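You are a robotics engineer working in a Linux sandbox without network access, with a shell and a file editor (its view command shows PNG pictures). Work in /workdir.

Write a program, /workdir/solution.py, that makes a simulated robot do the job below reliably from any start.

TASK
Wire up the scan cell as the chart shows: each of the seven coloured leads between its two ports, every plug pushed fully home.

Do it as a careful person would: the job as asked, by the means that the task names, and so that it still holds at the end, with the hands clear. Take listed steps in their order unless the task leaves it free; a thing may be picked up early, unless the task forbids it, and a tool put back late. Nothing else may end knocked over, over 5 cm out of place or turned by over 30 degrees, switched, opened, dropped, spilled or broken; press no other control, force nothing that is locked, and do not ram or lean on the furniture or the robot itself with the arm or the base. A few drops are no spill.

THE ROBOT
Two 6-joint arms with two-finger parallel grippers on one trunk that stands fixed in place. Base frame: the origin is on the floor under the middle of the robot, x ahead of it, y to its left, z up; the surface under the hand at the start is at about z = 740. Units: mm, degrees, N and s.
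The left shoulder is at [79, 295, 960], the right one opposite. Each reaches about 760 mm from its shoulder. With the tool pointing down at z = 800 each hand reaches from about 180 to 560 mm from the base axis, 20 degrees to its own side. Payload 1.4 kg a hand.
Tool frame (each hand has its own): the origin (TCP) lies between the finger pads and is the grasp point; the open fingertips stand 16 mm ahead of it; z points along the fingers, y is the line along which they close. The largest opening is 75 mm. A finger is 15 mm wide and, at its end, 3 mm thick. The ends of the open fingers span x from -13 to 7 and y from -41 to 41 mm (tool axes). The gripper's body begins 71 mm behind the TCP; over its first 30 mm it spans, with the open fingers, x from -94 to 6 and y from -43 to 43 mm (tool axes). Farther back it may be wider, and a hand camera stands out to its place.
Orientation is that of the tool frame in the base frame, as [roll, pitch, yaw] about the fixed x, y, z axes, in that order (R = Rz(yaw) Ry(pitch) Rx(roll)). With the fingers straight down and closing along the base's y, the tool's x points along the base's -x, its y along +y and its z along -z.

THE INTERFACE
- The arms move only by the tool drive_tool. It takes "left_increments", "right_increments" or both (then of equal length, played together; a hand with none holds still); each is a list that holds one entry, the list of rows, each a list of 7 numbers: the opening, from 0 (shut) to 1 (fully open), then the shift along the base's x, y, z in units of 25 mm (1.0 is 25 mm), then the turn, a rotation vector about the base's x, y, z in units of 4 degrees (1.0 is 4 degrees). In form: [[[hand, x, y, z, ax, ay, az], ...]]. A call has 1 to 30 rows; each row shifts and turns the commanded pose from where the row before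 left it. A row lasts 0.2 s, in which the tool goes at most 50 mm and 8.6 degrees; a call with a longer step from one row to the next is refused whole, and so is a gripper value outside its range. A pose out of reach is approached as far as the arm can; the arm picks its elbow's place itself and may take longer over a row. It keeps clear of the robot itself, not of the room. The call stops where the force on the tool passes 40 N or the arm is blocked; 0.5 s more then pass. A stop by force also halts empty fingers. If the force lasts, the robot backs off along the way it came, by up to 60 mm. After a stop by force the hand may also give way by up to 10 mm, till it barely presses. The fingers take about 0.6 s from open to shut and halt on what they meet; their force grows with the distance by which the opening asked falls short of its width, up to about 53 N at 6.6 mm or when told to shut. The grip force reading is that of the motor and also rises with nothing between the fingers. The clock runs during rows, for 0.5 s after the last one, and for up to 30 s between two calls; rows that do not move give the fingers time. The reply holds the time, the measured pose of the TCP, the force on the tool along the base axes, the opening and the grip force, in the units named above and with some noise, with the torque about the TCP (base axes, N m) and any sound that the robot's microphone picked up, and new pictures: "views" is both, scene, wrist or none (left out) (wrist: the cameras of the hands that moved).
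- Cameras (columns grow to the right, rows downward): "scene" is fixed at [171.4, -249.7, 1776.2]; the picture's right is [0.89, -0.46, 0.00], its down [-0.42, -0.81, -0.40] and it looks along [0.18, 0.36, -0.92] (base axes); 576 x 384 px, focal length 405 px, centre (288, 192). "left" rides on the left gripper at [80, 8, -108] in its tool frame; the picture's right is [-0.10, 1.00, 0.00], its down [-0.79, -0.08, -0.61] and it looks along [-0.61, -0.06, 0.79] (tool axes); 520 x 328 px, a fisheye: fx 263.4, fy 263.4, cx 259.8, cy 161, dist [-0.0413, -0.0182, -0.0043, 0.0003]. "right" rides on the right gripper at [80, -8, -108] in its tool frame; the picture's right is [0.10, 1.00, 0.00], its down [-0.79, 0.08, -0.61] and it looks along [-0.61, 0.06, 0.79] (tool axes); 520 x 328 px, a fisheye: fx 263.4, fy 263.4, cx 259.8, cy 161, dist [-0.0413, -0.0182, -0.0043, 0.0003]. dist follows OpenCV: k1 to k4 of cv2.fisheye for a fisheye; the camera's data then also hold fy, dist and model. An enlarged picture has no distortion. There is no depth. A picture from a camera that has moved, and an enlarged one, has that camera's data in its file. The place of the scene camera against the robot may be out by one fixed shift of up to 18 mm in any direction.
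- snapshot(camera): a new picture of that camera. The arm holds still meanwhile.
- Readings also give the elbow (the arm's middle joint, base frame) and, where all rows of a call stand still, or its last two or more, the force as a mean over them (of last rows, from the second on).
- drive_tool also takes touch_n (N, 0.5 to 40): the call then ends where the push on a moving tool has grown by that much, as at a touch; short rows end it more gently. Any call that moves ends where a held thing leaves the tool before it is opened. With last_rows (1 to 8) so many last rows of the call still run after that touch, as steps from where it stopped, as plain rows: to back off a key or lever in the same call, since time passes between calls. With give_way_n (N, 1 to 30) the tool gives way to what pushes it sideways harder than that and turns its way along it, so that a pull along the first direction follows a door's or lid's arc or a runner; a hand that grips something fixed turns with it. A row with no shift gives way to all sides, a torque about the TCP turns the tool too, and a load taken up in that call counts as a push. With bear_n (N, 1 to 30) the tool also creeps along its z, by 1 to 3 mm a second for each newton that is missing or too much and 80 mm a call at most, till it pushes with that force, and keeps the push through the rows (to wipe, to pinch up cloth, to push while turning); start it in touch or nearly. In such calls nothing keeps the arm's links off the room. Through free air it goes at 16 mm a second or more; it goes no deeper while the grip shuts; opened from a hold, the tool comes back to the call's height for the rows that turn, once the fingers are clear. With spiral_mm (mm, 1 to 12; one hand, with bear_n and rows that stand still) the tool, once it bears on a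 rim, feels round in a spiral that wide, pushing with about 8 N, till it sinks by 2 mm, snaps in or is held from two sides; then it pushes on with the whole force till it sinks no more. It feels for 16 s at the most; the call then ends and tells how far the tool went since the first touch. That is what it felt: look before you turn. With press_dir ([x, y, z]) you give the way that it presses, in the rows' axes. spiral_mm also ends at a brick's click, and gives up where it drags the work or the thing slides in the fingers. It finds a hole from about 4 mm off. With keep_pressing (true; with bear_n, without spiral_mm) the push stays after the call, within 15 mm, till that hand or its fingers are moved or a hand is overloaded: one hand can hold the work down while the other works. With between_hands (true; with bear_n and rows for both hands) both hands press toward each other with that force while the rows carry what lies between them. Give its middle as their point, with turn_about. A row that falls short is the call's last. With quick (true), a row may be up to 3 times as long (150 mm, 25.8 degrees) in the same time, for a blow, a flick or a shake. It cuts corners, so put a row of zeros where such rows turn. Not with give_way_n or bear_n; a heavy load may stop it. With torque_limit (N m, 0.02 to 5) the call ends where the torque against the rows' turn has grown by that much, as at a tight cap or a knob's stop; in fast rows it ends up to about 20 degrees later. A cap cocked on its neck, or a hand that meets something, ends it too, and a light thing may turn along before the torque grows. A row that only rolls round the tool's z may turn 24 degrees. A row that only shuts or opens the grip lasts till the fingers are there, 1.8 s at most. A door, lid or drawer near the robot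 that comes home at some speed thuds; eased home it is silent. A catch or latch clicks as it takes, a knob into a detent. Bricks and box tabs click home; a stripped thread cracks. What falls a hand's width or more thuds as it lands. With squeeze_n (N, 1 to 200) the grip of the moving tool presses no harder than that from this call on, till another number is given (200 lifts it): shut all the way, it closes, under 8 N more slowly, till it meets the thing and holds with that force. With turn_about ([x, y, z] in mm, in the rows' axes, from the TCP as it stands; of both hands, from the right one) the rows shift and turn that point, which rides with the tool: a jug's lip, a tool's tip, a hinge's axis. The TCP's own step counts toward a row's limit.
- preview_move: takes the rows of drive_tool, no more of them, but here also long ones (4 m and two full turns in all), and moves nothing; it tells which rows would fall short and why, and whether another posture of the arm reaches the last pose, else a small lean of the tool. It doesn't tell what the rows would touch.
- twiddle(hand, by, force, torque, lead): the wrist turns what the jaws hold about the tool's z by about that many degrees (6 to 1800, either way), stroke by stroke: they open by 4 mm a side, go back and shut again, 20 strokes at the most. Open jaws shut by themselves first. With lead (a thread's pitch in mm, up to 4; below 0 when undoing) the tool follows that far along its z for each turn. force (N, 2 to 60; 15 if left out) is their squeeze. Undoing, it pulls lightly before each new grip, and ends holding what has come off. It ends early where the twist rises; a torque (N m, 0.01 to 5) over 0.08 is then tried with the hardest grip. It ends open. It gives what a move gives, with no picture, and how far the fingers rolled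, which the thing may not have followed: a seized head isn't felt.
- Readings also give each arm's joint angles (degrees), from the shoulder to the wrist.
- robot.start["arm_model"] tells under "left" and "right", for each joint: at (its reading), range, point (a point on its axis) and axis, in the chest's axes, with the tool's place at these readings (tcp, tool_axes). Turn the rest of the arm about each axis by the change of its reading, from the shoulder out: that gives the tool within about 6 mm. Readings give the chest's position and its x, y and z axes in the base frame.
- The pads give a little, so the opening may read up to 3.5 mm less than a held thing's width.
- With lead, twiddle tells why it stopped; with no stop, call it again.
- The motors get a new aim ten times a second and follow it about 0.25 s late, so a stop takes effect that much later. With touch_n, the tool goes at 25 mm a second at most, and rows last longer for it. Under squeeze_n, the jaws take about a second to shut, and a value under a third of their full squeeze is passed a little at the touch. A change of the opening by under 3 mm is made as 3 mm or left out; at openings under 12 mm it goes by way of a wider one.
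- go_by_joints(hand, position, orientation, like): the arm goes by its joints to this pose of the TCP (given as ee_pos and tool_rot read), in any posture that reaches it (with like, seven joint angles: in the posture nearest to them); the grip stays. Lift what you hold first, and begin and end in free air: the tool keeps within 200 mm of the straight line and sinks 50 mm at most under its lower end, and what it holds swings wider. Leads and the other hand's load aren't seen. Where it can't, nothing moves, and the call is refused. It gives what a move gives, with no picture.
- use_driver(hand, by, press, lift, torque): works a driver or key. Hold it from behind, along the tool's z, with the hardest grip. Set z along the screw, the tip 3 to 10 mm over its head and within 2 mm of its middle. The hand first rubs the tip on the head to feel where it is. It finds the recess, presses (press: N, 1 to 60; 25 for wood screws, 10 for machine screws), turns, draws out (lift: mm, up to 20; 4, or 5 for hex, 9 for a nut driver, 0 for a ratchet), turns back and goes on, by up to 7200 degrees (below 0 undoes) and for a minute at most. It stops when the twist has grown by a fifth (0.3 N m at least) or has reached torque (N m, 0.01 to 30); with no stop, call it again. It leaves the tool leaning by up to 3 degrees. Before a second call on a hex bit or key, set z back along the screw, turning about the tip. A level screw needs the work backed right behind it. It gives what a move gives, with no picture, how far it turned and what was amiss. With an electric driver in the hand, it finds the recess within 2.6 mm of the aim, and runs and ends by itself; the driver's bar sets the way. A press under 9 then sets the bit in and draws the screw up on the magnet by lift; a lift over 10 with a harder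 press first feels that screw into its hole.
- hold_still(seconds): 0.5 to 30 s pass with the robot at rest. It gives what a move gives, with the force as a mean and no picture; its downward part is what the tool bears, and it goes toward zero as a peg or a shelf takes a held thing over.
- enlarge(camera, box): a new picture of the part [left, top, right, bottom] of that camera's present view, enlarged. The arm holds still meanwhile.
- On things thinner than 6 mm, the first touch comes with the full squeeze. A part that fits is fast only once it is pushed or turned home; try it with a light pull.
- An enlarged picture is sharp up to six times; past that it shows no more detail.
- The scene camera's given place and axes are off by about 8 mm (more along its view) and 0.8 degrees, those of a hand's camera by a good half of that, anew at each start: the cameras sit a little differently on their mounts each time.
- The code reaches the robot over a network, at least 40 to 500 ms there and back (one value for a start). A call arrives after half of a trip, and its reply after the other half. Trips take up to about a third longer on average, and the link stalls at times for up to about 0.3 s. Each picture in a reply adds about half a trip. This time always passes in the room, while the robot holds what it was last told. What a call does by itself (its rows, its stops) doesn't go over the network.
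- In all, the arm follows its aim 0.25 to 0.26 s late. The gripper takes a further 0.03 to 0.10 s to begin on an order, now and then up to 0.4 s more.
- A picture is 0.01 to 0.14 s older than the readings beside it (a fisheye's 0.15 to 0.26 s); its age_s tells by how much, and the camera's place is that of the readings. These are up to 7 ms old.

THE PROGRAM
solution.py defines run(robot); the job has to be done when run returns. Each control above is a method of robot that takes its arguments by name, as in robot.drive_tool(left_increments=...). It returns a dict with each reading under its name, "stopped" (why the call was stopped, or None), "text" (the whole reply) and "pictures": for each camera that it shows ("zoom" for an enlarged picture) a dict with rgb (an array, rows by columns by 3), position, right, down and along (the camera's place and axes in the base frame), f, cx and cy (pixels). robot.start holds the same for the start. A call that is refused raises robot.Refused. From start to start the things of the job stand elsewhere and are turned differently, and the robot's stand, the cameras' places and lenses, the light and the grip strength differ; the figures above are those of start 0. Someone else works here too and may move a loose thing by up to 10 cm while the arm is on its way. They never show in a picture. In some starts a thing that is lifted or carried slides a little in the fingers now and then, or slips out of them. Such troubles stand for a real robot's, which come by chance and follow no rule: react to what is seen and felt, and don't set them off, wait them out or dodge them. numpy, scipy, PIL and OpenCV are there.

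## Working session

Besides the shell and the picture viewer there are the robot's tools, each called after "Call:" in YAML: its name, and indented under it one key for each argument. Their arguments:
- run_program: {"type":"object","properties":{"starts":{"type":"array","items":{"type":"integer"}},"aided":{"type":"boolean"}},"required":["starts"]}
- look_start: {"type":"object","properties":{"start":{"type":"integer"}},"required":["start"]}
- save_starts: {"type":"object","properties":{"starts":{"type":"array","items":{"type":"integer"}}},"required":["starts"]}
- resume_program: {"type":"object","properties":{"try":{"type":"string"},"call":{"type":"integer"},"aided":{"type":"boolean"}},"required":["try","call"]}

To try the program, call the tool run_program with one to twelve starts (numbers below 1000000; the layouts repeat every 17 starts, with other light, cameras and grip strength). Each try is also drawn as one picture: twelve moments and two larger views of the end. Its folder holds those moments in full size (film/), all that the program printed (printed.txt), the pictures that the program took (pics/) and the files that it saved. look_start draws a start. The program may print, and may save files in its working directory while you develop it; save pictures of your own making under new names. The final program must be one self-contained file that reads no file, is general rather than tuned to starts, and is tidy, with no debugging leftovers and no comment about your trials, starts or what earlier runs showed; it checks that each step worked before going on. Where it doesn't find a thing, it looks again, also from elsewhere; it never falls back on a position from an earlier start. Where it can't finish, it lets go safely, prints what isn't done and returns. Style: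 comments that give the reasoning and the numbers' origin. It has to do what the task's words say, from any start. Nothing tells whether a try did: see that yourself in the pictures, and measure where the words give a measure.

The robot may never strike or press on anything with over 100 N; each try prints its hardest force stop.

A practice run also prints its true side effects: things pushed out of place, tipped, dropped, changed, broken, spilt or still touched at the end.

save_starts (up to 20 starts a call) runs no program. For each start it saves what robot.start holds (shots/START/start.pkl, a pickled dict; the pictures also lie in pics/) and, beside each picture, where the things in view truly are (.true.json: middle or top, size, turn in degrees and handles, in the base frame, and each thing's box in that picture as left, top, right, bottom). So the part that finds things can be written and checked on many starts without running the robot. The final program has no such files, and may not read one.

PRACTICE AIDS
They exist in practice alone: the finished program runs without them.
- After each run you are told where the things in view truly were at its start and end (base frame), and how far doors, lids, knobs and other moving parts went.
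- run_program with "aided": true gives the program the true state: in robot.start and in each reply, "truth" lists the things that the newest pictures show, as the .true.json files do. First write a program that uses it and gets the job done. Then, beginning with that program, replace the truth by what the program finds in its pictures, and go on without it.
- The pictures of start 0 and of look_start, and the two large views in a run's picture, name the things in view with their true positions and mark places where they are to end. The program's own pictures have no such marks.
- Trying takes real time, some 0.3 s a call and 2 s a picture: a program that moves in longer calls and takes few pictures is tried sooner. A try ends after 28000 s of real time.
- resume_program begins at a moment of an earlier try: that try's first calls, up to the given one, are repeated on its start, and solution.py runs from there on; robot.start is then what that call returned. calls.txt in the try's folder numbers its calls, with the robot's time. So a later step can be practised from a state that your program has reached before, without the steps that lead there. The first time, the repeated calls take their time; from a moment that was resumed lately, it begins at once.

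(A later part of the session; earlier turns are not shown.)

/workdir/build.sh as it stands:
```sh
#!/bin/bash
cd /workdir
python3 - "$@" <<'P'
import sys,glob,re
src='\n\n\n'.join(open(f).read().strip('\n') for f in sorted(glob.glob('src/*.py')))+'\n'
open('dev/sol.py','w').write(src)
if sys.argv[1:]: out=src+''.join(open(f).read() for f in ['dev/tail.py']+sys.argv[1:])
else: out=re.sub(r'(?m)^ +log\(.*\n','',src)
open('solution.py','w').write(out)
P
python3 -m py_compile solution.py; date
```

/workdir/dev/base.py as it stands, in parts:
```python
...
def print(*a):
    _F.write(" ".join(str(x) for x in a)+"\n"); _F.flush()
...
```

```bash
cd /workdir && cat src/30_view.py
```

```text
# ----------------------------------------------------------------- pictures

class Fit(NamedTuple):
    offset: np.ndarray   # the twist from the expected pose
    spread: np.ndarray   # its covariance
    match: float         # share of the shape's visible edge points that the picture has
    seen: int            # number of visible edge points


class Layer(NamedTuple):
    """Images of one lead."""
    sharp: np.ndarray    # it is darker than its surroundings, with true edges
    even: np.ndarray     # the same, alike in light and shade, but with edges 0.17 mm inward
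    mask: np.ndarray     # 1 on it and 0 elsewhere


class Plug(NamedTuple):
    colour: str
    pose: np.ndarray
    score: float         # from 0 to 1: how well its outline and its colour match

    def hangs_in_port(self):
        return self.pose[0, 3] > -32 and self.pose[2, 3] > 26


def sample(image, pixels):
    """The image at an array of pixels with two leading axes."""
    if not pixels.size:
        return np.zeros(pixels.shape[:2])
    return cv2.remap(image, pixels.astype(np.float32), None, cv2.INTER_LINEAR,
                     borderMode=cv2.BORDER_REPLICATE)


def blur(image, width):
    return cv2.GaussianBlur(image, (0, 0), width)


def variances(*deviations):
    return np.diag(np.square(deviations))


def ramp(value, zero, one):
    return np.clip((value - zero) / (one - zero), 0, 1)


class View:
    """A picture from a hand camera. Its attribute camera is the camera's pose."""

    def __init__(self, picture, camera, mount, opening):
        self.camera = camera
        self.focal = picture["f"]
        self.centre = np.array([picture["cx"], picture["cy"]]) - 0.5
        # The lightest quarter of any picture is white table or grey housing.
        rgb = blur(np.float32(picture["rgb"]), 0.8)
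        least = rgb.min(2)
        white = np.median(rgb[least >= np.percentile(least, 75)], 0) + 1
        self.rgb = rgb * (white.mean() / white)
        self.chroma = self.rgb @ np.complex64(np.exp(2j * np.pi * np.arange(3) / 3))
        self.grey = self.rgb.mean(2)
        self.saturation = np.abs(self.chroma) / (3 * self.grey + 15)
        # The square root evens out the grain between light and shade.
        self.tone = np.sqrt(self.rgb + 4) / 4
        self.free = np.pad(np.ones(np.subtract(self.grey.shape, 6), np.uint8), 3)
        self.layers = {}
        for hull in hand_hulls(opening):
            self.hide(apply(camera @ inv(mount), hull))

    def project(self, points):
        """Pixels of points in the camera's frame."""
        return points[..., :2] / np.maximum(points[..., 2:], 1) * self.focal + self.centre

    def pixels(self, points):
        """Pixels of points in the cell frame."""
        return self.project(apply(inv(self.camera), points))

    def hide(self, points):
        """Leave the convex hull of these points out of all further fits."""
        hull = cv2.convexHull(np.round(self.pixels(points)).astype(np.int32))
        cv2.fillConvexPoly(self.free, hull, 0)

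    def without(self, poses, hull=PLUG_HULL):
        """A copy in which the plugs at these poses are hidden."""
        view = copy(self)
        view.free = self.free.copy()
        for T in poses:
            view.hide(apply(T, hull))
        return view

    def layer(self, colour):
        if colour not in self.layers:
            self.layers[colour] = (self.black_layer() if LEADS[colour].hue is None
                                   else self.hue_layer(LEADS[colour]))
        return self.layers[colour]

    def hue_layer(self, lead):
        # Each pixel is taken as a mix of grey and the two nearest of the leads' hues. So
        # shadows and all the other leads count as nothing.
        gaps = np.radians([(other.hue - lead.hue) % 360 for other in LEADS.values()
                           if other.hue not in (None, lead.hue)])
        turned = self.chroma * np.complex64(np.exp(-1j * np.radians(lead.hue)))
        slant = np.float32(np.where(turned.imag > 0, np.tan(gaps.min()), np.tan(gaps.max())))
        amount = np.maximum(turned.real - turned.imag / slant, 0)
        return Layer(-amount / (8 * np.sqrt(cv2.blur(self.grey, (21, 21)) + 4)),
                     -amount / (5 * self.grey + 25) / lead.saturation,
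                     ramp(self.saturation / lead.saturation, 0.35, 0.85)
                     * ramp(amount / (np.abs(self.chroma) + 0.1), 0.4, 0.6))

    def black_layer(self):
        # The hand's shadow is as dark as a black plug in the light, but wider than two
        # plugs side by side. Against its surroundings black has a third of the light.
        value = self.rgb.max(2)
        smooth, ground = blur(value, 1.5), np.zeros_like(value)
        for rows in np.array_split(np.arange(len(value)), 5):   # each band has its own scale
            ray = self.camera[:3, :3] @ (0, rows.mean() - self.centre[1], self.focal)
            size = max(int(-22 * ray[2] / self.camera[2, 3]), 5) * 2 + 1
            ground[rows] = cv2.morphologyEx(smooth, cv2.MORPH_CLOSE, np.ones((size, size)))[rows]
        return Layer(np.sqrt(value + 4) / 4, value / 150,
                     ramp(value / (ground + 1), 0.5, 0.3) * ramp(self.saturation, 0.18, 0.1))

    def cover(self, colour, points):
        """How surely each point shows the colour, from 0 to 1; NaN where it is hidden."""
        pixels = self.pixels(points)
        return np.where(sample(self.free, pixels), sample(self.layer(colour).mask, pixels), np.nan)

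    def draw(self, shape, T):
        """The visible edge points of a shape at the pose T in the camera's frame: their
        places, pixels, normals toward the bright side, and whether that side is known."""
        table = shape(inv(T)[:3, 3])
        points = apply(T, table[:, :3])
        pixels = self.project(points)
        keep = (sample(self.free, pixels[None])[0] > 0) & (points[:, 2] > 20)
        table, points, pixels = table[keep], points[keep], pixels[keep]
        along, bright = (self.project(points + 0.1 * table[:, i:i + 3] @ T[:3, :3].T) - pixels
                         for i in (3, 6))
        normals = unit(along)[:, ::-1] * (-1, 1)
        normals[np.sum(normals * bright, 1) < 0] *= -1
        return table[:, :3], pixels, normals, table[:, 6:].any(1)

    def search(self, image, shape, guesses, reach, coarse):
        """Slide each guessed pose over the picture by up to reach pixels, in steps of
        coarse, to where the edge directions agree most. Gives the poses, best first."""
        drawings = [(T, *self.draw(shape, T)) for T in guesses]
        drawings = [drawing for drawing in drawings if len(drawing[1]) >= 20]
        if not drawings:
            return []
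        covered = np.vstack([drawing[2] for drawing in drawings])
        low = np.maximum(covered.min(0) - reach - 3 * coarse, 0).astype(int)
        high = (covered.max(0) + reach + 3 * coarse).astype(int)
        small = cv2.resize(image[low[1]:high[1], low[0]:high[0]], None, fx=1 / coarse,
                           fy=1 / coarse, interpolation=cv2.INTER_AREA)
        dy, dx = np.gradient(blur(small, 0.7))
        slope = np.hypot(dx, dy) + 1e-6
        way, strength = (dx + 1j * dy) / slope, slope / (slope + 0.04)
        steps = int(reach / coarse)
        size = [fft.next_fast_len(max(n, steps) + steps + 1) for n in small.shape]
        # Squaring a direction makes it the same as its opposite.
        spectra = fft.fft2([strength * way, strength * way ** 2], size)
        found = []
        for T, places, pixels, normals, signed in drawings:
            u, v = np.round((pixels - low + 0.5) / coarse - 0.5).astype(int).T
            normal = normals @ (1, 1j)
            marks = np.zeros_like(spectra)
            np.add.at(marks, (1 - signed, v, u), np.where(signed, normal, normal ** 2))
            score = fft.ifft2(np.sum(spectra * fft.fft2(marks).conj(), 0)).real
            score = np.roll(score, (steps, steps), (0, 1))[:2 * steps + 1, :2 * steps + 1]
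            best = np.unravel_index(score.argmax(), score.shape)
            depth = apply(T, places)[:, 2].mean()
            slide = (np.array(best[::-1]) - steps) * coarse / self.focal * depth
            found.append((score[best] / (len(places) + 20), shift(*slide) @ T))
        return [T for _, T in sorted(found, key=lambda item: -item[0])]

    def scale(self, T):
        """Pixels to the mm at a pose."""
        return self.focal / max((inv(self.camera) @ T)[2, 3], 60)

    def slide(self, image, guesses, reach):
        """The same as search for a plug, with poses in the cell frame and reach in mm."""
        scale = self.scale(guesses[0])
        found = self.search(image, plug_shape, inv(self.camera) @ guesses, reach * scale,
                            int(0.7 * scale + 1))
        return [self.camera @ T for T in found]

    def raised(self, T, z):
        """The pose T, moved along its line of sight to the height z."""
        ray = (self.camera - T)[:3, 3]
        return shift(*ray * (z - T[2, 3]) / ray[2]) @ T


def nearest_edges(image, pixels, normals, signed, reach):
    """For each pixel, the way along its normal to the likeliest edge, and from 0 to 1
    how clear that edge is (the grain makes slopes of up to about 0.025)."""
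    ways = np.arange(-np.ceil(reach) - 1.5, np.ceil(reach) + 2)
    lines = pixels[:, None] + normals[:, None] * ways[:, None]
    aside = 1.5 * (normals[:, ::-1] * (1, -1))[:, None]
    slope = np.diff(sum(sample(image, lines + k * aside) for k in (-1, 0, 1)) / 3)
    slope = np.where(signed[:, None], slope, np.abs(slope))
    before, here, after = slope[:, :-2], slope[:, 1:-1], slope[:, 2:]
    ways = ways[1:-2] + 0.5
    peak = np.maximum(here, 0) * (here >= before) * (here > after)
    best = np.argmax(peak / (peak + 0.05) * np.exp(-0.5 * (ways / reach) ** 2), 1)
    before, here, after, peak = (a[np.arange(len(best)), best] for a in (before, here, after, peak))
    summit = 0.5 * (before - after) / np.minimum(before - 2 * here + after, -1e-9)
    return ways[best] + np.clip(summit, -0.5, 0.5), peak ** 2 / (peak ** 2 + 0.025 ** 2)


def refine(sights, shape, prior, offset):
    """Pull a shape onto the nearest edges in one or more pictures. A sight consists of a view,
    its image, place(offset), which gives the shape's pose in the camera's frame, and the reach
    in pixels for each round. prior is the covariance of offset about zero."""
    # A seventh unknown is how far the light bleeds into the dark: about half a pixel.
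    firmness = inv(block_diag(prior, 0.5 ** 2))
    for stage in range(len(sights[0][3])):
        rows = []
        for view, image, place, reaches in sights:
            places, pixels, normals, signed = view.draw(shape, place(offset))
            varied = [view.project(apply(place(offset + step), places))
                      for step in 0.01 * np.eye(6)]
            rows.append(np.column_stack([
                np.sum((varied - pixels) * normals, 2).T / 0.01, signed,
                *nearest_edges(image, pixels, normals, signed, reaches[stage]),
                np.full(len(places), reaches[stage])]))
        rows = np.vstack(rows)
        if len(rows) < 20:
            return Fit(offset, prior, 0.0, 0)
        slope, (gap, trust, reach) = rows[:, :7], rows[:, 7:].T
        step = np.zeros(7)
        for _ in range(5):
            # Far edges belong to something else. Neighbours share their errors, so
            # each counts as uncertain by the whole reach.
            miss = gap - slope @ step
            weight = trust / (1 + (miss / (0.4 * reach)) ** 2) ** 2 / reach ** 2
            spread = inv(slope.T * weight @ slope + firmness)
            step = spread @ (slope.T * weight @ gap - firmness[:, :6] @ offset)
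        offset = offset + step[:6]
    match = np.mean(trust * (np.abs(gap - slope @ step) < 0.7 * reach))
    return Fit(offset, spread[:6, :6], match, len(rows))


def occupied(views, colour, points):
    """From 0 to 1, whether a lead is at each point: all cameras that see it show so."""
    return np.nan_to_num(np.fmin.reduce([view.cover(colour, points) for view in views]))


def shows(views, colour, T, points=PLUG_CORE):
    """From 0 to 1, whether a plug at this pose would have the colour."""
    cover = np.array([view.cover(colour, apply(T, points)[None]) for view in views])
    return np.nansum(cover) / max(np.isfinite(cover).sum(), 1)


def fit_plug(views, colour, guesses, prior):
    """The plug that best matches the pictures near one of the guessed poses. prior is the
    covariance of its shift and turn from there."""
    plugs = [Plug(colour, np.eye(4), 0.0)]
    for guess in guesses:
        sights = [(view, view.layer(colour).sharp,
                   lambda x, T=inv(view.camera) @ guess: T @ twist(x),
                   np.maximum(1.5, view.scale(guess) * np.array([3, 2, 1.4, 1, 0.6, 0.4])))
                  for view in views if shows([view], colour, guess) > 0]
        if sights:
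            fit = refine(sights, plug_shape, prior, np.zeros(6))
            T = guess @ twist(fit.offset)
            # The body looks the same from both ends: only the cable tells them apart.
            score = (fit.match * min(1, fit.seen / 60) * min(1, shows(views, colour, T) + 0.2)
                     * (0.6 + 0.4 * ramp(shows(views, colour, T, PLUG_TAIL), 0.2, 0.7)))
            plugs.append(Plug(colour, T, score - 0.003 * fit.offset @ inv(prior) @ fit.offset))
    return max(plugs, key=lambda plug: plug.score)


def locate(views, view, colour, guesses, reach, height=8):
    """The plug that one of the views shows up to reach mm from a guessed pose, and likely
    at about that height."""
    found = view.slide(view.layer(colour).sharp, guesses, reach)[:3]
    lying = fit_plug(views, colour,
                     [flat(view.raised(T, BODY[2])) @ shift(z=BODY[2]) for T in found],
                     variances(5, 5, 0.5, 1, 1, 10))
    if lying.score > 0.8:
        return lying
    # It may rest on other leads, or its cable may have rolled it over.
    starts = [view.raised(T, z) @ turn(z=yaw) @ turn(y=pitch) for T in found for yaw in (0, 180)
              for z in (8, 12, 17, 23, 31) for pitch in (0, -18, 18)]
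    starts.sort(key=lambda T: -shows(views, colour, T, np.vstack([PLUG_CORE, PLUG_TAIL])))
    tilted = fit_plug(views, colour,
                      [T @ turn(x=angle) for T in starts[:4] for angle in (0, 45, 90, -45)],
                      variances(5, 5, 5, 20, 10, 10))
    doubt = 0.05 + 0.008 * abs(tilted.pose[2, 3] - height)   # the freer fit always matches better
    sunk = apply(tilted.pose, PLUG_CORNERS)[:, 2].min() < -4
    return tilted if tilted.score - doubt > lying.score and not sunk else lying


def find_in_port(views, port):
    """The plug that hangs in a port, however deep. Its score is low if there is none."""
    guesses = [home_pose(port) @ shift(-out) @ turn(x=angle)
               for out in (0, 5, 10) for angle in (0, 40, 90, -40)]
    return fit_plug(views, PORT_COLOUR[port], guesses, variances(4, 1, 1, 15, 5, 5))


def fit_held(view, colour, expected, roll):
    """The plug between the fingers, which may have slid or tipped from the expected pose.
    roll is a further turn about its axis, which the result leaves out."""
    layer = view.layer(colour)
    votes = np.float32(np.where(layer.mask > 0, 1, -1) * view.free)
    whole = copy(view)
    whole.free = np.ones_like(view.free)   # the fingers lie behind it

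    def area(T):
        # Edges alone could mistake its rear face, which is lit differently, for all of it.
        hull = cv2.convexHull(np.round(view.pixels(apply(T @ roll, PLUG_CORNERS))).astype(np.int32))
        inside = cv2.fillConvexPoly(np.zeros_like(view.free), hull, 1)
        return (cv2.mean(votes, inside)[0] * cv2.countNonZero(inside)
                / (300 * view.scale(expected) ** 2))

    def fitted(guess, prior):
        T = inv(view.camera) @ guess
        fit = refine([(whole, layer.even, lambda x: T @ twist(x) @ roll, (6, 4, 3, 2, 2, 2))],
                     lambda eye: plug_shape(eye, 0.35), prior, np.zeros(6))
        T = guess @ twist(fit.offset)
        return Plug(colour, T, np.sqrt(fit.match) * area(T))

    kept = fitted(expected, variances(1.2, 1, 1, 1.5, 1.5, 1.5))
    slides = sorted(grid(range(-12, 13, 3), 0, range(-4, 5)), key=norm)
    guesses = [max((kept.pose @ shift(*way) @ turn(y=pitch) for way in slides),
                   key=lambda T: area(T) - 3e-4 * np.sum((T - expected)[:3, 3] ** 2))
               for pitch in range(-20, 21, 4)]
    slid = max((fitted(T, variances(8, 2, 4, 1.5, 4, 1.5)) for T in sorted(guesses, key=area)[-3:]),
               key=lambda plug: plug.score)
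    # Where it was gripped is known better than one picture can tell.
    return slid if slid.score > 1.12 * kept.score else kept


def find_plug(views, colour):
    """The likeliest plug of a colour, anywhere on the table."""
    xs, ys = range(-350, -2), range(-620, 520)
    plane = grid(xs, ys, BODY[2]).reshape(len(xs), len(ys), 3)
    best = Plug(colour, np.eye(4), 0.0)
    for view in views:
        # A body is 16 mm wide; a cable has 4, and two side by side have 8. Gaps of a cable's
        # width count half, as one may lie across the body.
        mask = np.uint8(view.cover(colour, plane) > 0.5)
        closed = cv2.morphologyEx(mask, cv2.MORPH_CLOSE, np.ones((7, 7)))
        depth = sum(cv2.distanceTransform(m, cv2.DIST_L2, 5) for m in (mask, closed)) / 2
        depth[cv2.dilate(depth, np.ones((41, 41))) > 21] = 0   # a device or the floor
        if colour == "black":   # the shadows under seated plugs look alike, but have no cable
            parts = cv2.connectedComponents(
                cv2.dilate(mask * (plane[..., 0] < -20), np.ones((9, 9))))[1]
            depth *= np.isin(parts, parts[(plane[..., 0] < -75) & (mask > 0)])
        points, depth = plane[depth > 4.8], depth[depth > 4.8]
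        for _ in range(4):
            if best.score > 0.75 or not depth.any():
                break
            middle = points[depth.argmax()]
            depth *= norm(points - middle, axis=1) > 16
            guesses = [shift(*middle) @ turn(z=yaw) for yaw in range(0, 360, 15)]
            best = max(best, locate(views, view, colour, guesses, 16), key=lambda plug: plug.score)
    return best
```

```bash
cd /workdir && cat src/40_arm.py src/45_table.py
```

```text
# --------------------------------------------------------------------- arms

FIRM, GENTLE = 200, 10   # squeezes: no limit, and one that leaves a cable round


class Arm:
    """One arm with its camera, and a Kalman filter for the errors of its readings."""

    JOINTS = [0, 1, 3, 4, 5, 6]   # the third of the seven readings is a dummy
    # Parts of the filter's state, and how far off each may be at first.
    STAND, ZERO, SAG, HAND, MOUNT, PLAY = (slice(i, i + 6) for i in range(0, 36, 6))
    DOUBT = np.array([30, 100, 3, 0.2, 0.2, 1.5,        # the cell against the robot
                      2, 2, 2, 2, 2, 2,                 # the joints' zeros
                      0.1, 1, 1, 1, 1, 0.5,             # their sag under the hand's weight
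                      2, 2, 2, 0.3, 0.3, 0.3,           # the fingers against the wrist
                      3, 3, 8, 0.5, 0.5, 0.5,           # the camera against the fingers
                      0.2, 0.15, 0.15, 0.3, 0.3, 0.3])  # the joints' play
    # N m per radian, from pushing on a device. The wrist is very soft.
    STIFFNESS = np.array([350, 400, 300, 12, 12, 10])
    # The row is first sought straight ahead, at the far end of the arms' reach.
    BASE = shift(-560, 0, -740)

    def __init__(self, robot, side):
        self.robot, self.side = robot, side
        self.sign = 1 if side == "left" else -1
        self.model = {key: np.array(value, float)
                      for key, value in robot.start["arm_model"][side].items()}
        self.chest = pose(np.transpose(robot.start["chest axes"]), robot.start["chest position"])
        # Keep off the joints' ends, and off the stretched elbow, where fine moves go astray.
        self.limits = self.model["range"][self.JOINTS] + (4, -4)
        self.limits[2, 0] = 42
        self.state, self.spread = np.zeros(36), np.diag(self.DOUBT ** 2)
        self.angles = np.array(robot.start[side + "_joint angles"])[self.JOINTS]
        self.snaps = 0
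        self.note(robot.start)
        self.nominal_mount = inv(self.read) @ self.given_camera(robot.start["pictures"][side])
        # aim is where the readings are to go; command adds the strain of a push to it.
        self.aim = self.command = self.read
        self.opening, self.squeeze, self.push = FULL_OPENING, FIRM, 0.0

    @staticmethod
    def given_camera(picture):
        axes = np.c_[picture["right"], picture["down"], picture["along"]]
        return pose(Rotation.from_matrix(axes).as_matrix(), picture["position"])

    def kinematics(self, angles):
        """The joints' points and axes and the tool's pose, in the base frame."""
        T, points, axes = self.chest, [], []
        for i, angle in zip(self.JOINTS, angles):
            point, axis = self.model["point"][i], self.model["axis"][i]
            points.append(apply(T, point))
            axes.append(T[:3, :3] @ axis)
            T = T @ hinge(point, axis, angle - self.model["at"][i])
        tool = T @ pose(self.model["tool_axes"].T, self.model["tcp"])
        return np.array(points), np.array(axes), tool

    def listen(self, reply):
        """A plug snaps as it goes home."""
        for line in reply["text"].splitlines():
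            if line.startswith("heard"):
                self.snaps += line.count("snap")

    def note(self, reply):
        """Take in a reply's readings."""
        def get(name):
            return np.array(reply[f"{self.side}_{name}"], float)

        self.read = pose(Rotation.from_euler("xyz", get("tool_rot"), degrees=True).as_matrix(),
                         get("ee_pos"))
        self.width, self.force = float(get("gripper_width")), get("contact_force")
        self.listen(reply)
        angles = get("joint angles")[self.JOINTS]
        # What was known of the joints' play fades as they move.
        travel = np.abs(angles - self.angles)
        kept = np.ones(36)
        kept[self.PLAY] = np.exp(-0.02 - (travel + travel.mean()) / 10)
        self.state = self.state * kept
        self.spread = (self.spread * np.outer(kept, kept)
                       + np.diag((1 - kept ** 2) * self.DOUBT ** 2))
        self.angles = angles
        self.points, self.axes, _ = self.kinematics(angles)

    def bent(self, T, angles):
        """What becomes of the tool's pose T when the joints turn on by these angles."""
        for i in reversed(range(6)):
            T = hinge(self.points[i], self.axes[i], angles[i]) @ T
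        return T

    def joint_errors(self, state, points, axes, tool):
        lever = np.cross(apply(tool, (0, 0, -110)) - points, (0, 0, -1))   # of the hand's weight
        load = np.sum(axes * lever, 1) / (300, 300, 300, 100, 100, 100)
        return state[self.ZERO] + state[self.SAG] * load + state[self.PLAY]

    def tool(self, state=None):
        """Where the tool truly is."""
        state = self.state if state is None else state
        T = self.bent(self.read, self.joint_errors(state, self.points, self.axes, self.read))
        return twist(state[self.STAND]) @ self.BASE @ T @ twist(state[self.HAND])

    def tip(self):
        return apply(self.tool(), TIP)

    def middle(self):
        """The y of the robot's middle."""
        return self.state[self.STAND][1]

    def mount(self, state=None):
        return self.nominal_mount @ twist((self.state if state is None else state)[self.MOUNT])

    def camera(self, state=None):
        return self.tool(state) @ self.mount(state)

    def solve(self, goal):
        """The reading with which the tool is at goal, or as near as it gets, and whether
        it gets there."""
        # A wall may stand at an end of the table: keep the wrist and the camera 45 mm inside.
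        ys = apply(goal, ((0, 0, -215), (105, 0, -110)))[:, 1]
        aside = max(np.clip(ys, TABLE_ENDS[0] + 45, TABLE_ENDS[1] - 45) - ys, key=abs)
        goal = (inv(twist(self.state[self.STAND]) @ self.BASE) @ shift(y=aside) @ goal
                @ inv(twist(self.state[self.HAND])))
        # The arms stand on a platform that ends at x = 165, z = 850. Keep the camera and the
        # gripper 15 mm farther off it than where the robot refuses to go.
        camera = (goal @ self.nominal_mount)[:3, 3]
        cramped = max(0, 235 - goal[0, 3], np.interp(camera[2], (900, 940), (205, 165)) - camera[0])
        goal = shift(cramped) @ goal
        angles = np.array([0.0, 40, 90, 20, 90, 0])   # elbow up, hand down
        for _ in range(20):
            points, axes, tool = self.kinematics(angles)
            miss = between(tool, goal) * (1, 1, 1, 3, 3, 3)   # a degree counts as 3 mm
            if norm(miss) < 0.02:
                break
            slope = np.c_[np.radians(np.cross(axes, tool[:3, 3] - points)), 3 * axes]
            for _ in range(2):   # the second time without the joints that would pass their ends
                step = np.linalg.solve(slope @ slope.T + 0.02 * np.eye(6), slope @ miss)
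                slope[np.clip(angles + step, *self.limits.T) == angles] = 0
            angles = np.clip(angles + step * min(1, 35 / np.abs(step).max()), *self.limits.T)
        errors = self.joint_errors(self.state, points, axes, tool)
        return self.kinematics(angles - errors)[2], norm(miss) + cramped + abs(aside) < 1

    def reaches(self, *goals):
        return all(self.solve(goal)[1] for goal in goals)

    # ---- looking

    def look(self, box):
        """A picture, enlarged from box."""
        reply = self.robot.enlarge(camera=self.side, box=list(box))
        self.listen(reply)
        picture = reply["pictures"]["zoom"]
        self.read = self.given_camera(picture) @ inv(self.nominal_mount)   # the arm creeps
        return View(picture, self.camera(), self.mount(), self.width)

    def learn(self, view, image, shape, camera, guesses, reach):
        """Correct the state by a fixed shape in a picture; camera(state) is the camera's
        pose in that shape's frame. Tells how well the shape matches, or 0 if it isn't found."""
        expected = camera(self.state)
        slope = np.array([untwist(inv(expected) @ camera(self.state + step)) / 0.01
                          for step in 0.01 * np.eye(36)]).T
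        prior = slope @ self.spread @ slope.T + variances(0.2, 0.2, 0.2, 0.05, 0.05, 0.05)

        def place(offset):
            return inv(expected @ twist(offset))

        def fitted(T):
            return refine([(view, image, place, (6, 4, 3, 2, 2, 1.5))], shape, prior,
                          untwist(inv(T @ expected)))

        # From a poor guess, only a part of the shape is pulled into place. So guess anew,
        # in ever smaller circles round the best fit so far.
        fit, centre, dice = fitted(inv(expected)), np.zeros(6), np.random.default_rng(0)
        for size in (1, 0.7, 0.4) if guesses else (0,):
            draws = dice.multivariate_normal(centre, size ** 2 * prior, guesses)
            found = view.search(image, shape, [place(x) for x in [centre, *draws]], reach, 2)
            fit = max([fit, *map(fitted, found[:1 + guesses // 20])], key=lambda fit: fit.match)
            centre = fit.offset
        if fit.match < 0.4 or fit.seen < 80:
            return 0
        gain = self.spread @ slope.T @ inv(prior)
        self.state = self.state + gain @ fit.offset
        self.spread = self.spread - gain @ (prior - fit.spread) @ gain.T
        self.spread = (self.spread + self.spread.T) / 2
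        view.camera = self.camera()
        return fit.match

    def sight_row(self, view, guesses=0, reach=25):
        """Take a bearing on the devices. In red, both blue and black ones are dark."""
        return self.learn(view, view.tone[..., 0].copy(), row_shape, self.camera, guesses, reach)

    def sight_fingers(self):
        """Find out how the camera sits, from the fully open fingers."""
        view = self.look((150, 100, 370, 220))
        view.free[3:-3, 3:-3] = 1
        return self.learn(view, view.tone.mean(2), open_fingers_shape, self.mount, 200, 80)

    def seek(self, sight, sure, lean, *places):
        """Try a sighting from one place after the other (mirrored for the right arm), until
        one matches better than sure, and keep the best. Tells whether any worked."""
        before, results = (self.state, self.spread), []
        for x, y, z in places:
            self.state, self.spread = before
            self.move(hand_pose((x, y * self.sign, z), 0, lean), rest=3)
            results.append((sight(), self.state, self.spread))
            if results[-1][0] > sure:
                break
        match, self.state, self.spread = max(results, key=lambda result: result[0])
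        return match > 0

    # ---- moving

    def send(self, stages, step, rest):
        """Go through stages of aim and push, by up to step mm a row, and then rest for some
        rows. Tells whether nothing stopped the arm."""
        rows = []
        for aim, push in stages:
            way = between(self.aim, aim)
            count = int(max(norm(way[:3]) / step, norm(way[3:]) / 7)
                        + abs(push - self.push) / 6) + 1
            for part in np.arange(1, count + 1) / count:
                command = self.strained(moved(self.aim, way * part),
                                        self.push + (push - self.push) * part)
                rows.append(between(self.command, command) / (25, 25, 25, 4, 4, 4))
                self.command = command
            self.aim, self.push = aim, push
        rows = [[self.opening / FULL_OPENING, *map(float, row)]
                for row in rows + [np.zeros(6)] * rest]
        for first in range(0, len(rows), 30):
            if not self.drive(rows[first:first + 30]):
                self.aim = self.command = self.read   # as the robot has it now
                self.push = 0.0
                return False
        return True

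    def drive(self, rows):
        """Tells whether all the rows were carried out."""
        try:
            reply = self.robot.drive_tool(**{self.side + "_increments": [rows]},
                                          squeeze_n=self.squeeze)
        except self.robot.Refused:
            return False
        self.note(reply)
        return not reply["stopped"] and "would meet" not in reply["text"]

    def strained(self, aim, push):
        """The command with which the tool stays at aim while it pushes straight at the
        devices: each joint is sent on by as much as it will give way. Just commanding a
        place beyond would tilt the hand by 14 degrees at 25 N and jam the plug."""
        levers = np.cross(apply(aim, TIP) - self.points, (0.001, 0, 0))
        return self.bent(aim, np.degrees(push * np.sum(self.axes * levers, 1) / self.STIFFNESS))

    def move(self, *goals, step=40, rest=0):
        """Take the tool through these poses. The way is reckoned from where it is, not from
        where it was sent: friction leaves it some millimetres off its command."""
        reading, within_reach = self.solve(self.tool())
        self.aim = self.command = reading if within_reach else self.read
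        return self.send([(self.solve(goal)[0], 0.0) for goal in goals], step, rest)

    def run_up(self, goal, point):
        """Poses that lead to goal, with a point of the tool on a straight line along x.
        After a small correction the joints stick or jump, and the tool ends 2 mm off. On
        this way each joint turns by more than its play and then slows down, always alike,
        so that the tool comes back to within 0.5 mm."""
        point = apply(goal, point)
        hinges = apply(self.BASE, self.points) + self.state[:3]
        slope = np.radians(np.cross(self.axes, point - hinges)).T
        back = np.array([-8, 0, 2])
        wrist = max(((-3, 2.5, 2), (-3, -2.5, -2)), key=lambda turns: abs(
            np.linalg.solve(slope[:, :3], back - slope[:, 3:] @ turns)[0]))
        away = np.r_[back, wrist @ self.axes[3:]]
        return [shift(*point) @ twist(part * away) @ shift(*-point) @ goal
                for part in (1, 1, 0.6, 0.3, 0.15, 0.07, 0)]

    def shove(self, aim, force):
        """Push at the devices for a moment. Held for long, that would count as a blocked arm."""
        self.send([(aim, 8), (aim, force), (aim, force), (aim, 0)], 2, 0)

    def grip(self, opening, squeeze=FIRM):
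        self.opening, self.squeeze = opening, squeeze
        self.send([], 1, 2)

# ---------------------------------------------------------------- the table

class Table:
    """What is known of the leads."""

    def __init__(self):
        self.seated = set()   # ports whose plug is home
        self.loose = []       # the other plugs as last seen, except the one in work
        self.views = []       # pictures since anything was last moved

    def open_ports(self, colour):
        return [port for port in LEADS[colour].ports if port not in self.seated]

    def wired(self):
        return {colour for colour in LEADS if not self.open_ports(colour)}

    def plugs(self, colour):
        return [plug for plug in self.loose if plug.colour == colour]

    def missing(self, colour):
        return len(self.open_ports(colour)) - len(self.plugs(colour))

    def others(self, plug):
        return [other for other in self.loose if other is not plug]

    def other_end(self, plug):
        """Where a plug's cable enters its other plug, if that is known."""
        ends = [*(home_pose(port) for port in self.seated if PORT_COLOUR[port] == plug.colour),
                *(other.pose for other in self.others(plug) if other.colour == plug.colour),
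                plug.pose]
        return apply(ends[0], (-BODY[0] - BOOT, 0, 0))

    def side(self, plug):
        """1 if a plug is the left one of its lead, and -1 if it is the right one."""
        return -1 if apply(inv(flat(plug.pose)), self.other_end(plug))[1] > 0 else 1

    def sight(self, arm, view, *plugs):
        """Take a bearing on the devices, past the plugs that stand in front of them."""
        found = arm.sight_row(view.without([*map(home_pose, self.seated), *plugs]))
        view.camera = arm.camera()
        return found

    def survey(self, arms):
        """Look at the whole table from both sides."""
        for arm in arms:
            for inner, outer in ((-190, 30), (-30, 150)):
                left, right = sorted((260 + inner * arm.sign, 260 + outer * arm.sign))
                view = arm.look((left, 0, right, 180))
                self.sight(arm, view)
                self.views.append(view)
        self.seated = {port for port in self.seated
                       if shows(self.views, PORT_COLOUR[port], home_pose(port)) > 0.4}
        self.loose = [plug for colour in LEADS for plug in self.find_loose(colour)]

    def find_loose(self, colour):
        """The plugs of a colour that are not home."""
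        plugs = [find_in_port(self.views, port) for port in self.open_ports(colour)
                 if shows(self.views, colour, home_pose(port)) > 0.4]
        plugs = [plug for plug in plugs if plug.score > 0.6]
        for _ in self.open_ports(colour)[len(plugs):]:
            plug = find_plug(self.views_without(colour, plugs), colour)
            if plug.score > 0.33:
                plugs.append(plug)
        return plugs

    def views_without(self, colour, plugs):
        """The views, with those of the seated and these plugs hidden that have the colour."""
        poses = [*(home_pose(port) for port in LEADS[colour].ports if port in self.seated),
                 *(plug.pose for plug in plugs if plug.colour == colour)]
        return [view.without(poses) for view in self.views]

    def foreign(self, own, points):
        """From 0 to 1, whether any lead but one is at each point."""
        return np.max([occupied(self.views, colour, points)
                       for colour in LEADS if colour != own], 0)

    def across(self, plug, start=-45, end=32):
        """The other leads that lie across a plug's axis between these places on it."""
        # The metal nose is as dark as the black lead, so look beside it.
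        views = [view.without([plug.pose], NOSE_HULL) for view in self.views]
        points = grid(range(start, end, 2), range(-6, 7, 3), range(4, 34, 3))
        points[points[:, 0] > BODY[0], 1] *= 2
        points = apply(flat(plug.pose), points)[None]
        return {colour for colour in LEADS
                if colour != plug.colour and occupied(views, colour, points).sum() > 2}

    def crossings(self, plug):
        """The other leads that a plug's lead meets, and where."""
        plane = grid(range(-340, -45), plug.pose[1, 3] + np.arange(-400, 400), 4)
        plane = plane.reshape(295, 800, 3)
        # Shadows may look like the black lead: keep to where its length lets a lead lie.
        possible = sum(norm(plane - end, axis=2)
                       for end in (plug.pose[:3, 3], self.other_end(plug))) < 470
        masks = {colour: np.array([strands(view.cover(colour, plane) > 0.7) for view in self.views])
                 for colour in LEADS}
        own = masks.pop(plug.colour) & possible
        return {colour: plane[(own & mask).any(0)].mean(0) for colour, mask in masks.items()
                if (own & mask).any()}

    def rivals(self, colour):
        """The leads from which one has to be freed before it is wired. If two loops hang in
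        each other and their ports lie far apart, neither is long enough. A loose one that
        is near can be dragged along, and be freed when its own turn comes."""
        low, high = port_range(colour)
        near = {plug.colour for plug in self.loose if abs(plug.pose[1, 3] - (low + high) / 2) < 290}
        return {other for other in LEADS if other not in near
                and (port_range(other)[0] > high + 50 or port_range(other)[1] < low - 50)}

    def clearance(self, points):
        """The least distance from these points to the devices and the plugs in them."""
        # Fins, posts and the lamp's tower stand on the rear of the housings, up to 135 mm.
        gaps = [box_distance(points, (0, -470, 0), (100, 365, DEVICE_HEIGHT)),
                box_distance(points, (30, -470, 0), (100, 365, 135))]
        return min(*gaps, plug_distance(points, map(home_pose, self.seated)))


def strands(mask):
    """A mask with a pixel to the mm, without specks and fringes, and widened by 3 mm."""
    mask = cv2.morphologyEx(np.uint8(mask), cv2.MORPH_OPEN, np.ones((2, 2)))
    _, parts, sizes, _ = cv2.connectedComponentsWithStats(mask)
    return cv2.dilate(mask * (sizes[parts, cv2.CC_STAT_AREA] > 120), np.ones((7, 7))) > 0


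def box_distance(points, low, high):
    """The least distance from any of the points to a box; below zero inside it."""
    out = np.maximum(low - points, points - high)
    return (norm(np.maximum(out, 0), axis=1) + np.minimum(out.max(1), 0)).min()


def plug_distance(points, poses):
    """The least distance from any of the points to plugs at these poses, up to 20 mm."""
    gaps = [20]
    for T in poses:
        local = apply(inv(T), points)
        if np.abs(local).max(1).min() < 45:
            gaps += [box_distance(local, -BODY, BODY),
                     box_distance(local, (-26, -4, -3), (26, 4, 3))]
    return min(gaps)
```

```bash
cd /workdir && bash build.sh && echo "long lines: $(awk 'length>100' solution.py | wc -l)"; grep -n "log(\|open(\|truth\|pickle\|import os\|start [0-9]\|TODO\|debug" solution.py; grep -n "print(" solution.py; (python3 -m pyflakes solution.py 2>&1 | head); python3 - <<'P'
import ast,re
src=open('/workdir/solution.py').read()
t=ast.parse(src)
names=[n.name for n in ast.walk(t) if isinstance(n,(ast.FunctionDef,ast.ClassDef))]
print('defined but used once:',[n for n in names if len(re.findall(r'\b'+n+r'\b',src))<2])
for f in ast.walk(t):
    if isinstance(f,ast.FunctionDef):
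        st={n.id for n in ast.walk(f) if isinstance(n,ast.Name) and isinstance(n.ctx,ast.Store)}|{a.arg for a in f.args.args}
        ld={n.id for n in ast.walk(f) if isinstance(n,ast.Name) and isinstance(n.ctx,ast.Load)}
        u=[x for x in st-ld if not x.startswith('_') and x!='self']
        if u: print(f.name,u)
top=[n.id for s in t.body if isinstance(s,ast.Assign) for n in ast.walk(s.targets[0]) if isinstance(n,ast.Name)]
print('unused constants:',[n for n in top if len(re.findall(r'\b'+n+r'\b',src))<2])
P
wc -l solution.py; cp solution.py old/solution_v11.py; md5sum solution.py
```

```text
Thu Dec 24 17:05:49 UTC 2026
long lines: 0
2057:            print("The row of devices was not found.")
2074:            print("Not done: no", PORT_COLOUR[port], "plug in", *port)
python3.13: No module named pyflakes
defined but used once: []
unused constants: []
2074 solution.py
2960729b2807e321b46af9b2cd576881  solution.py
```

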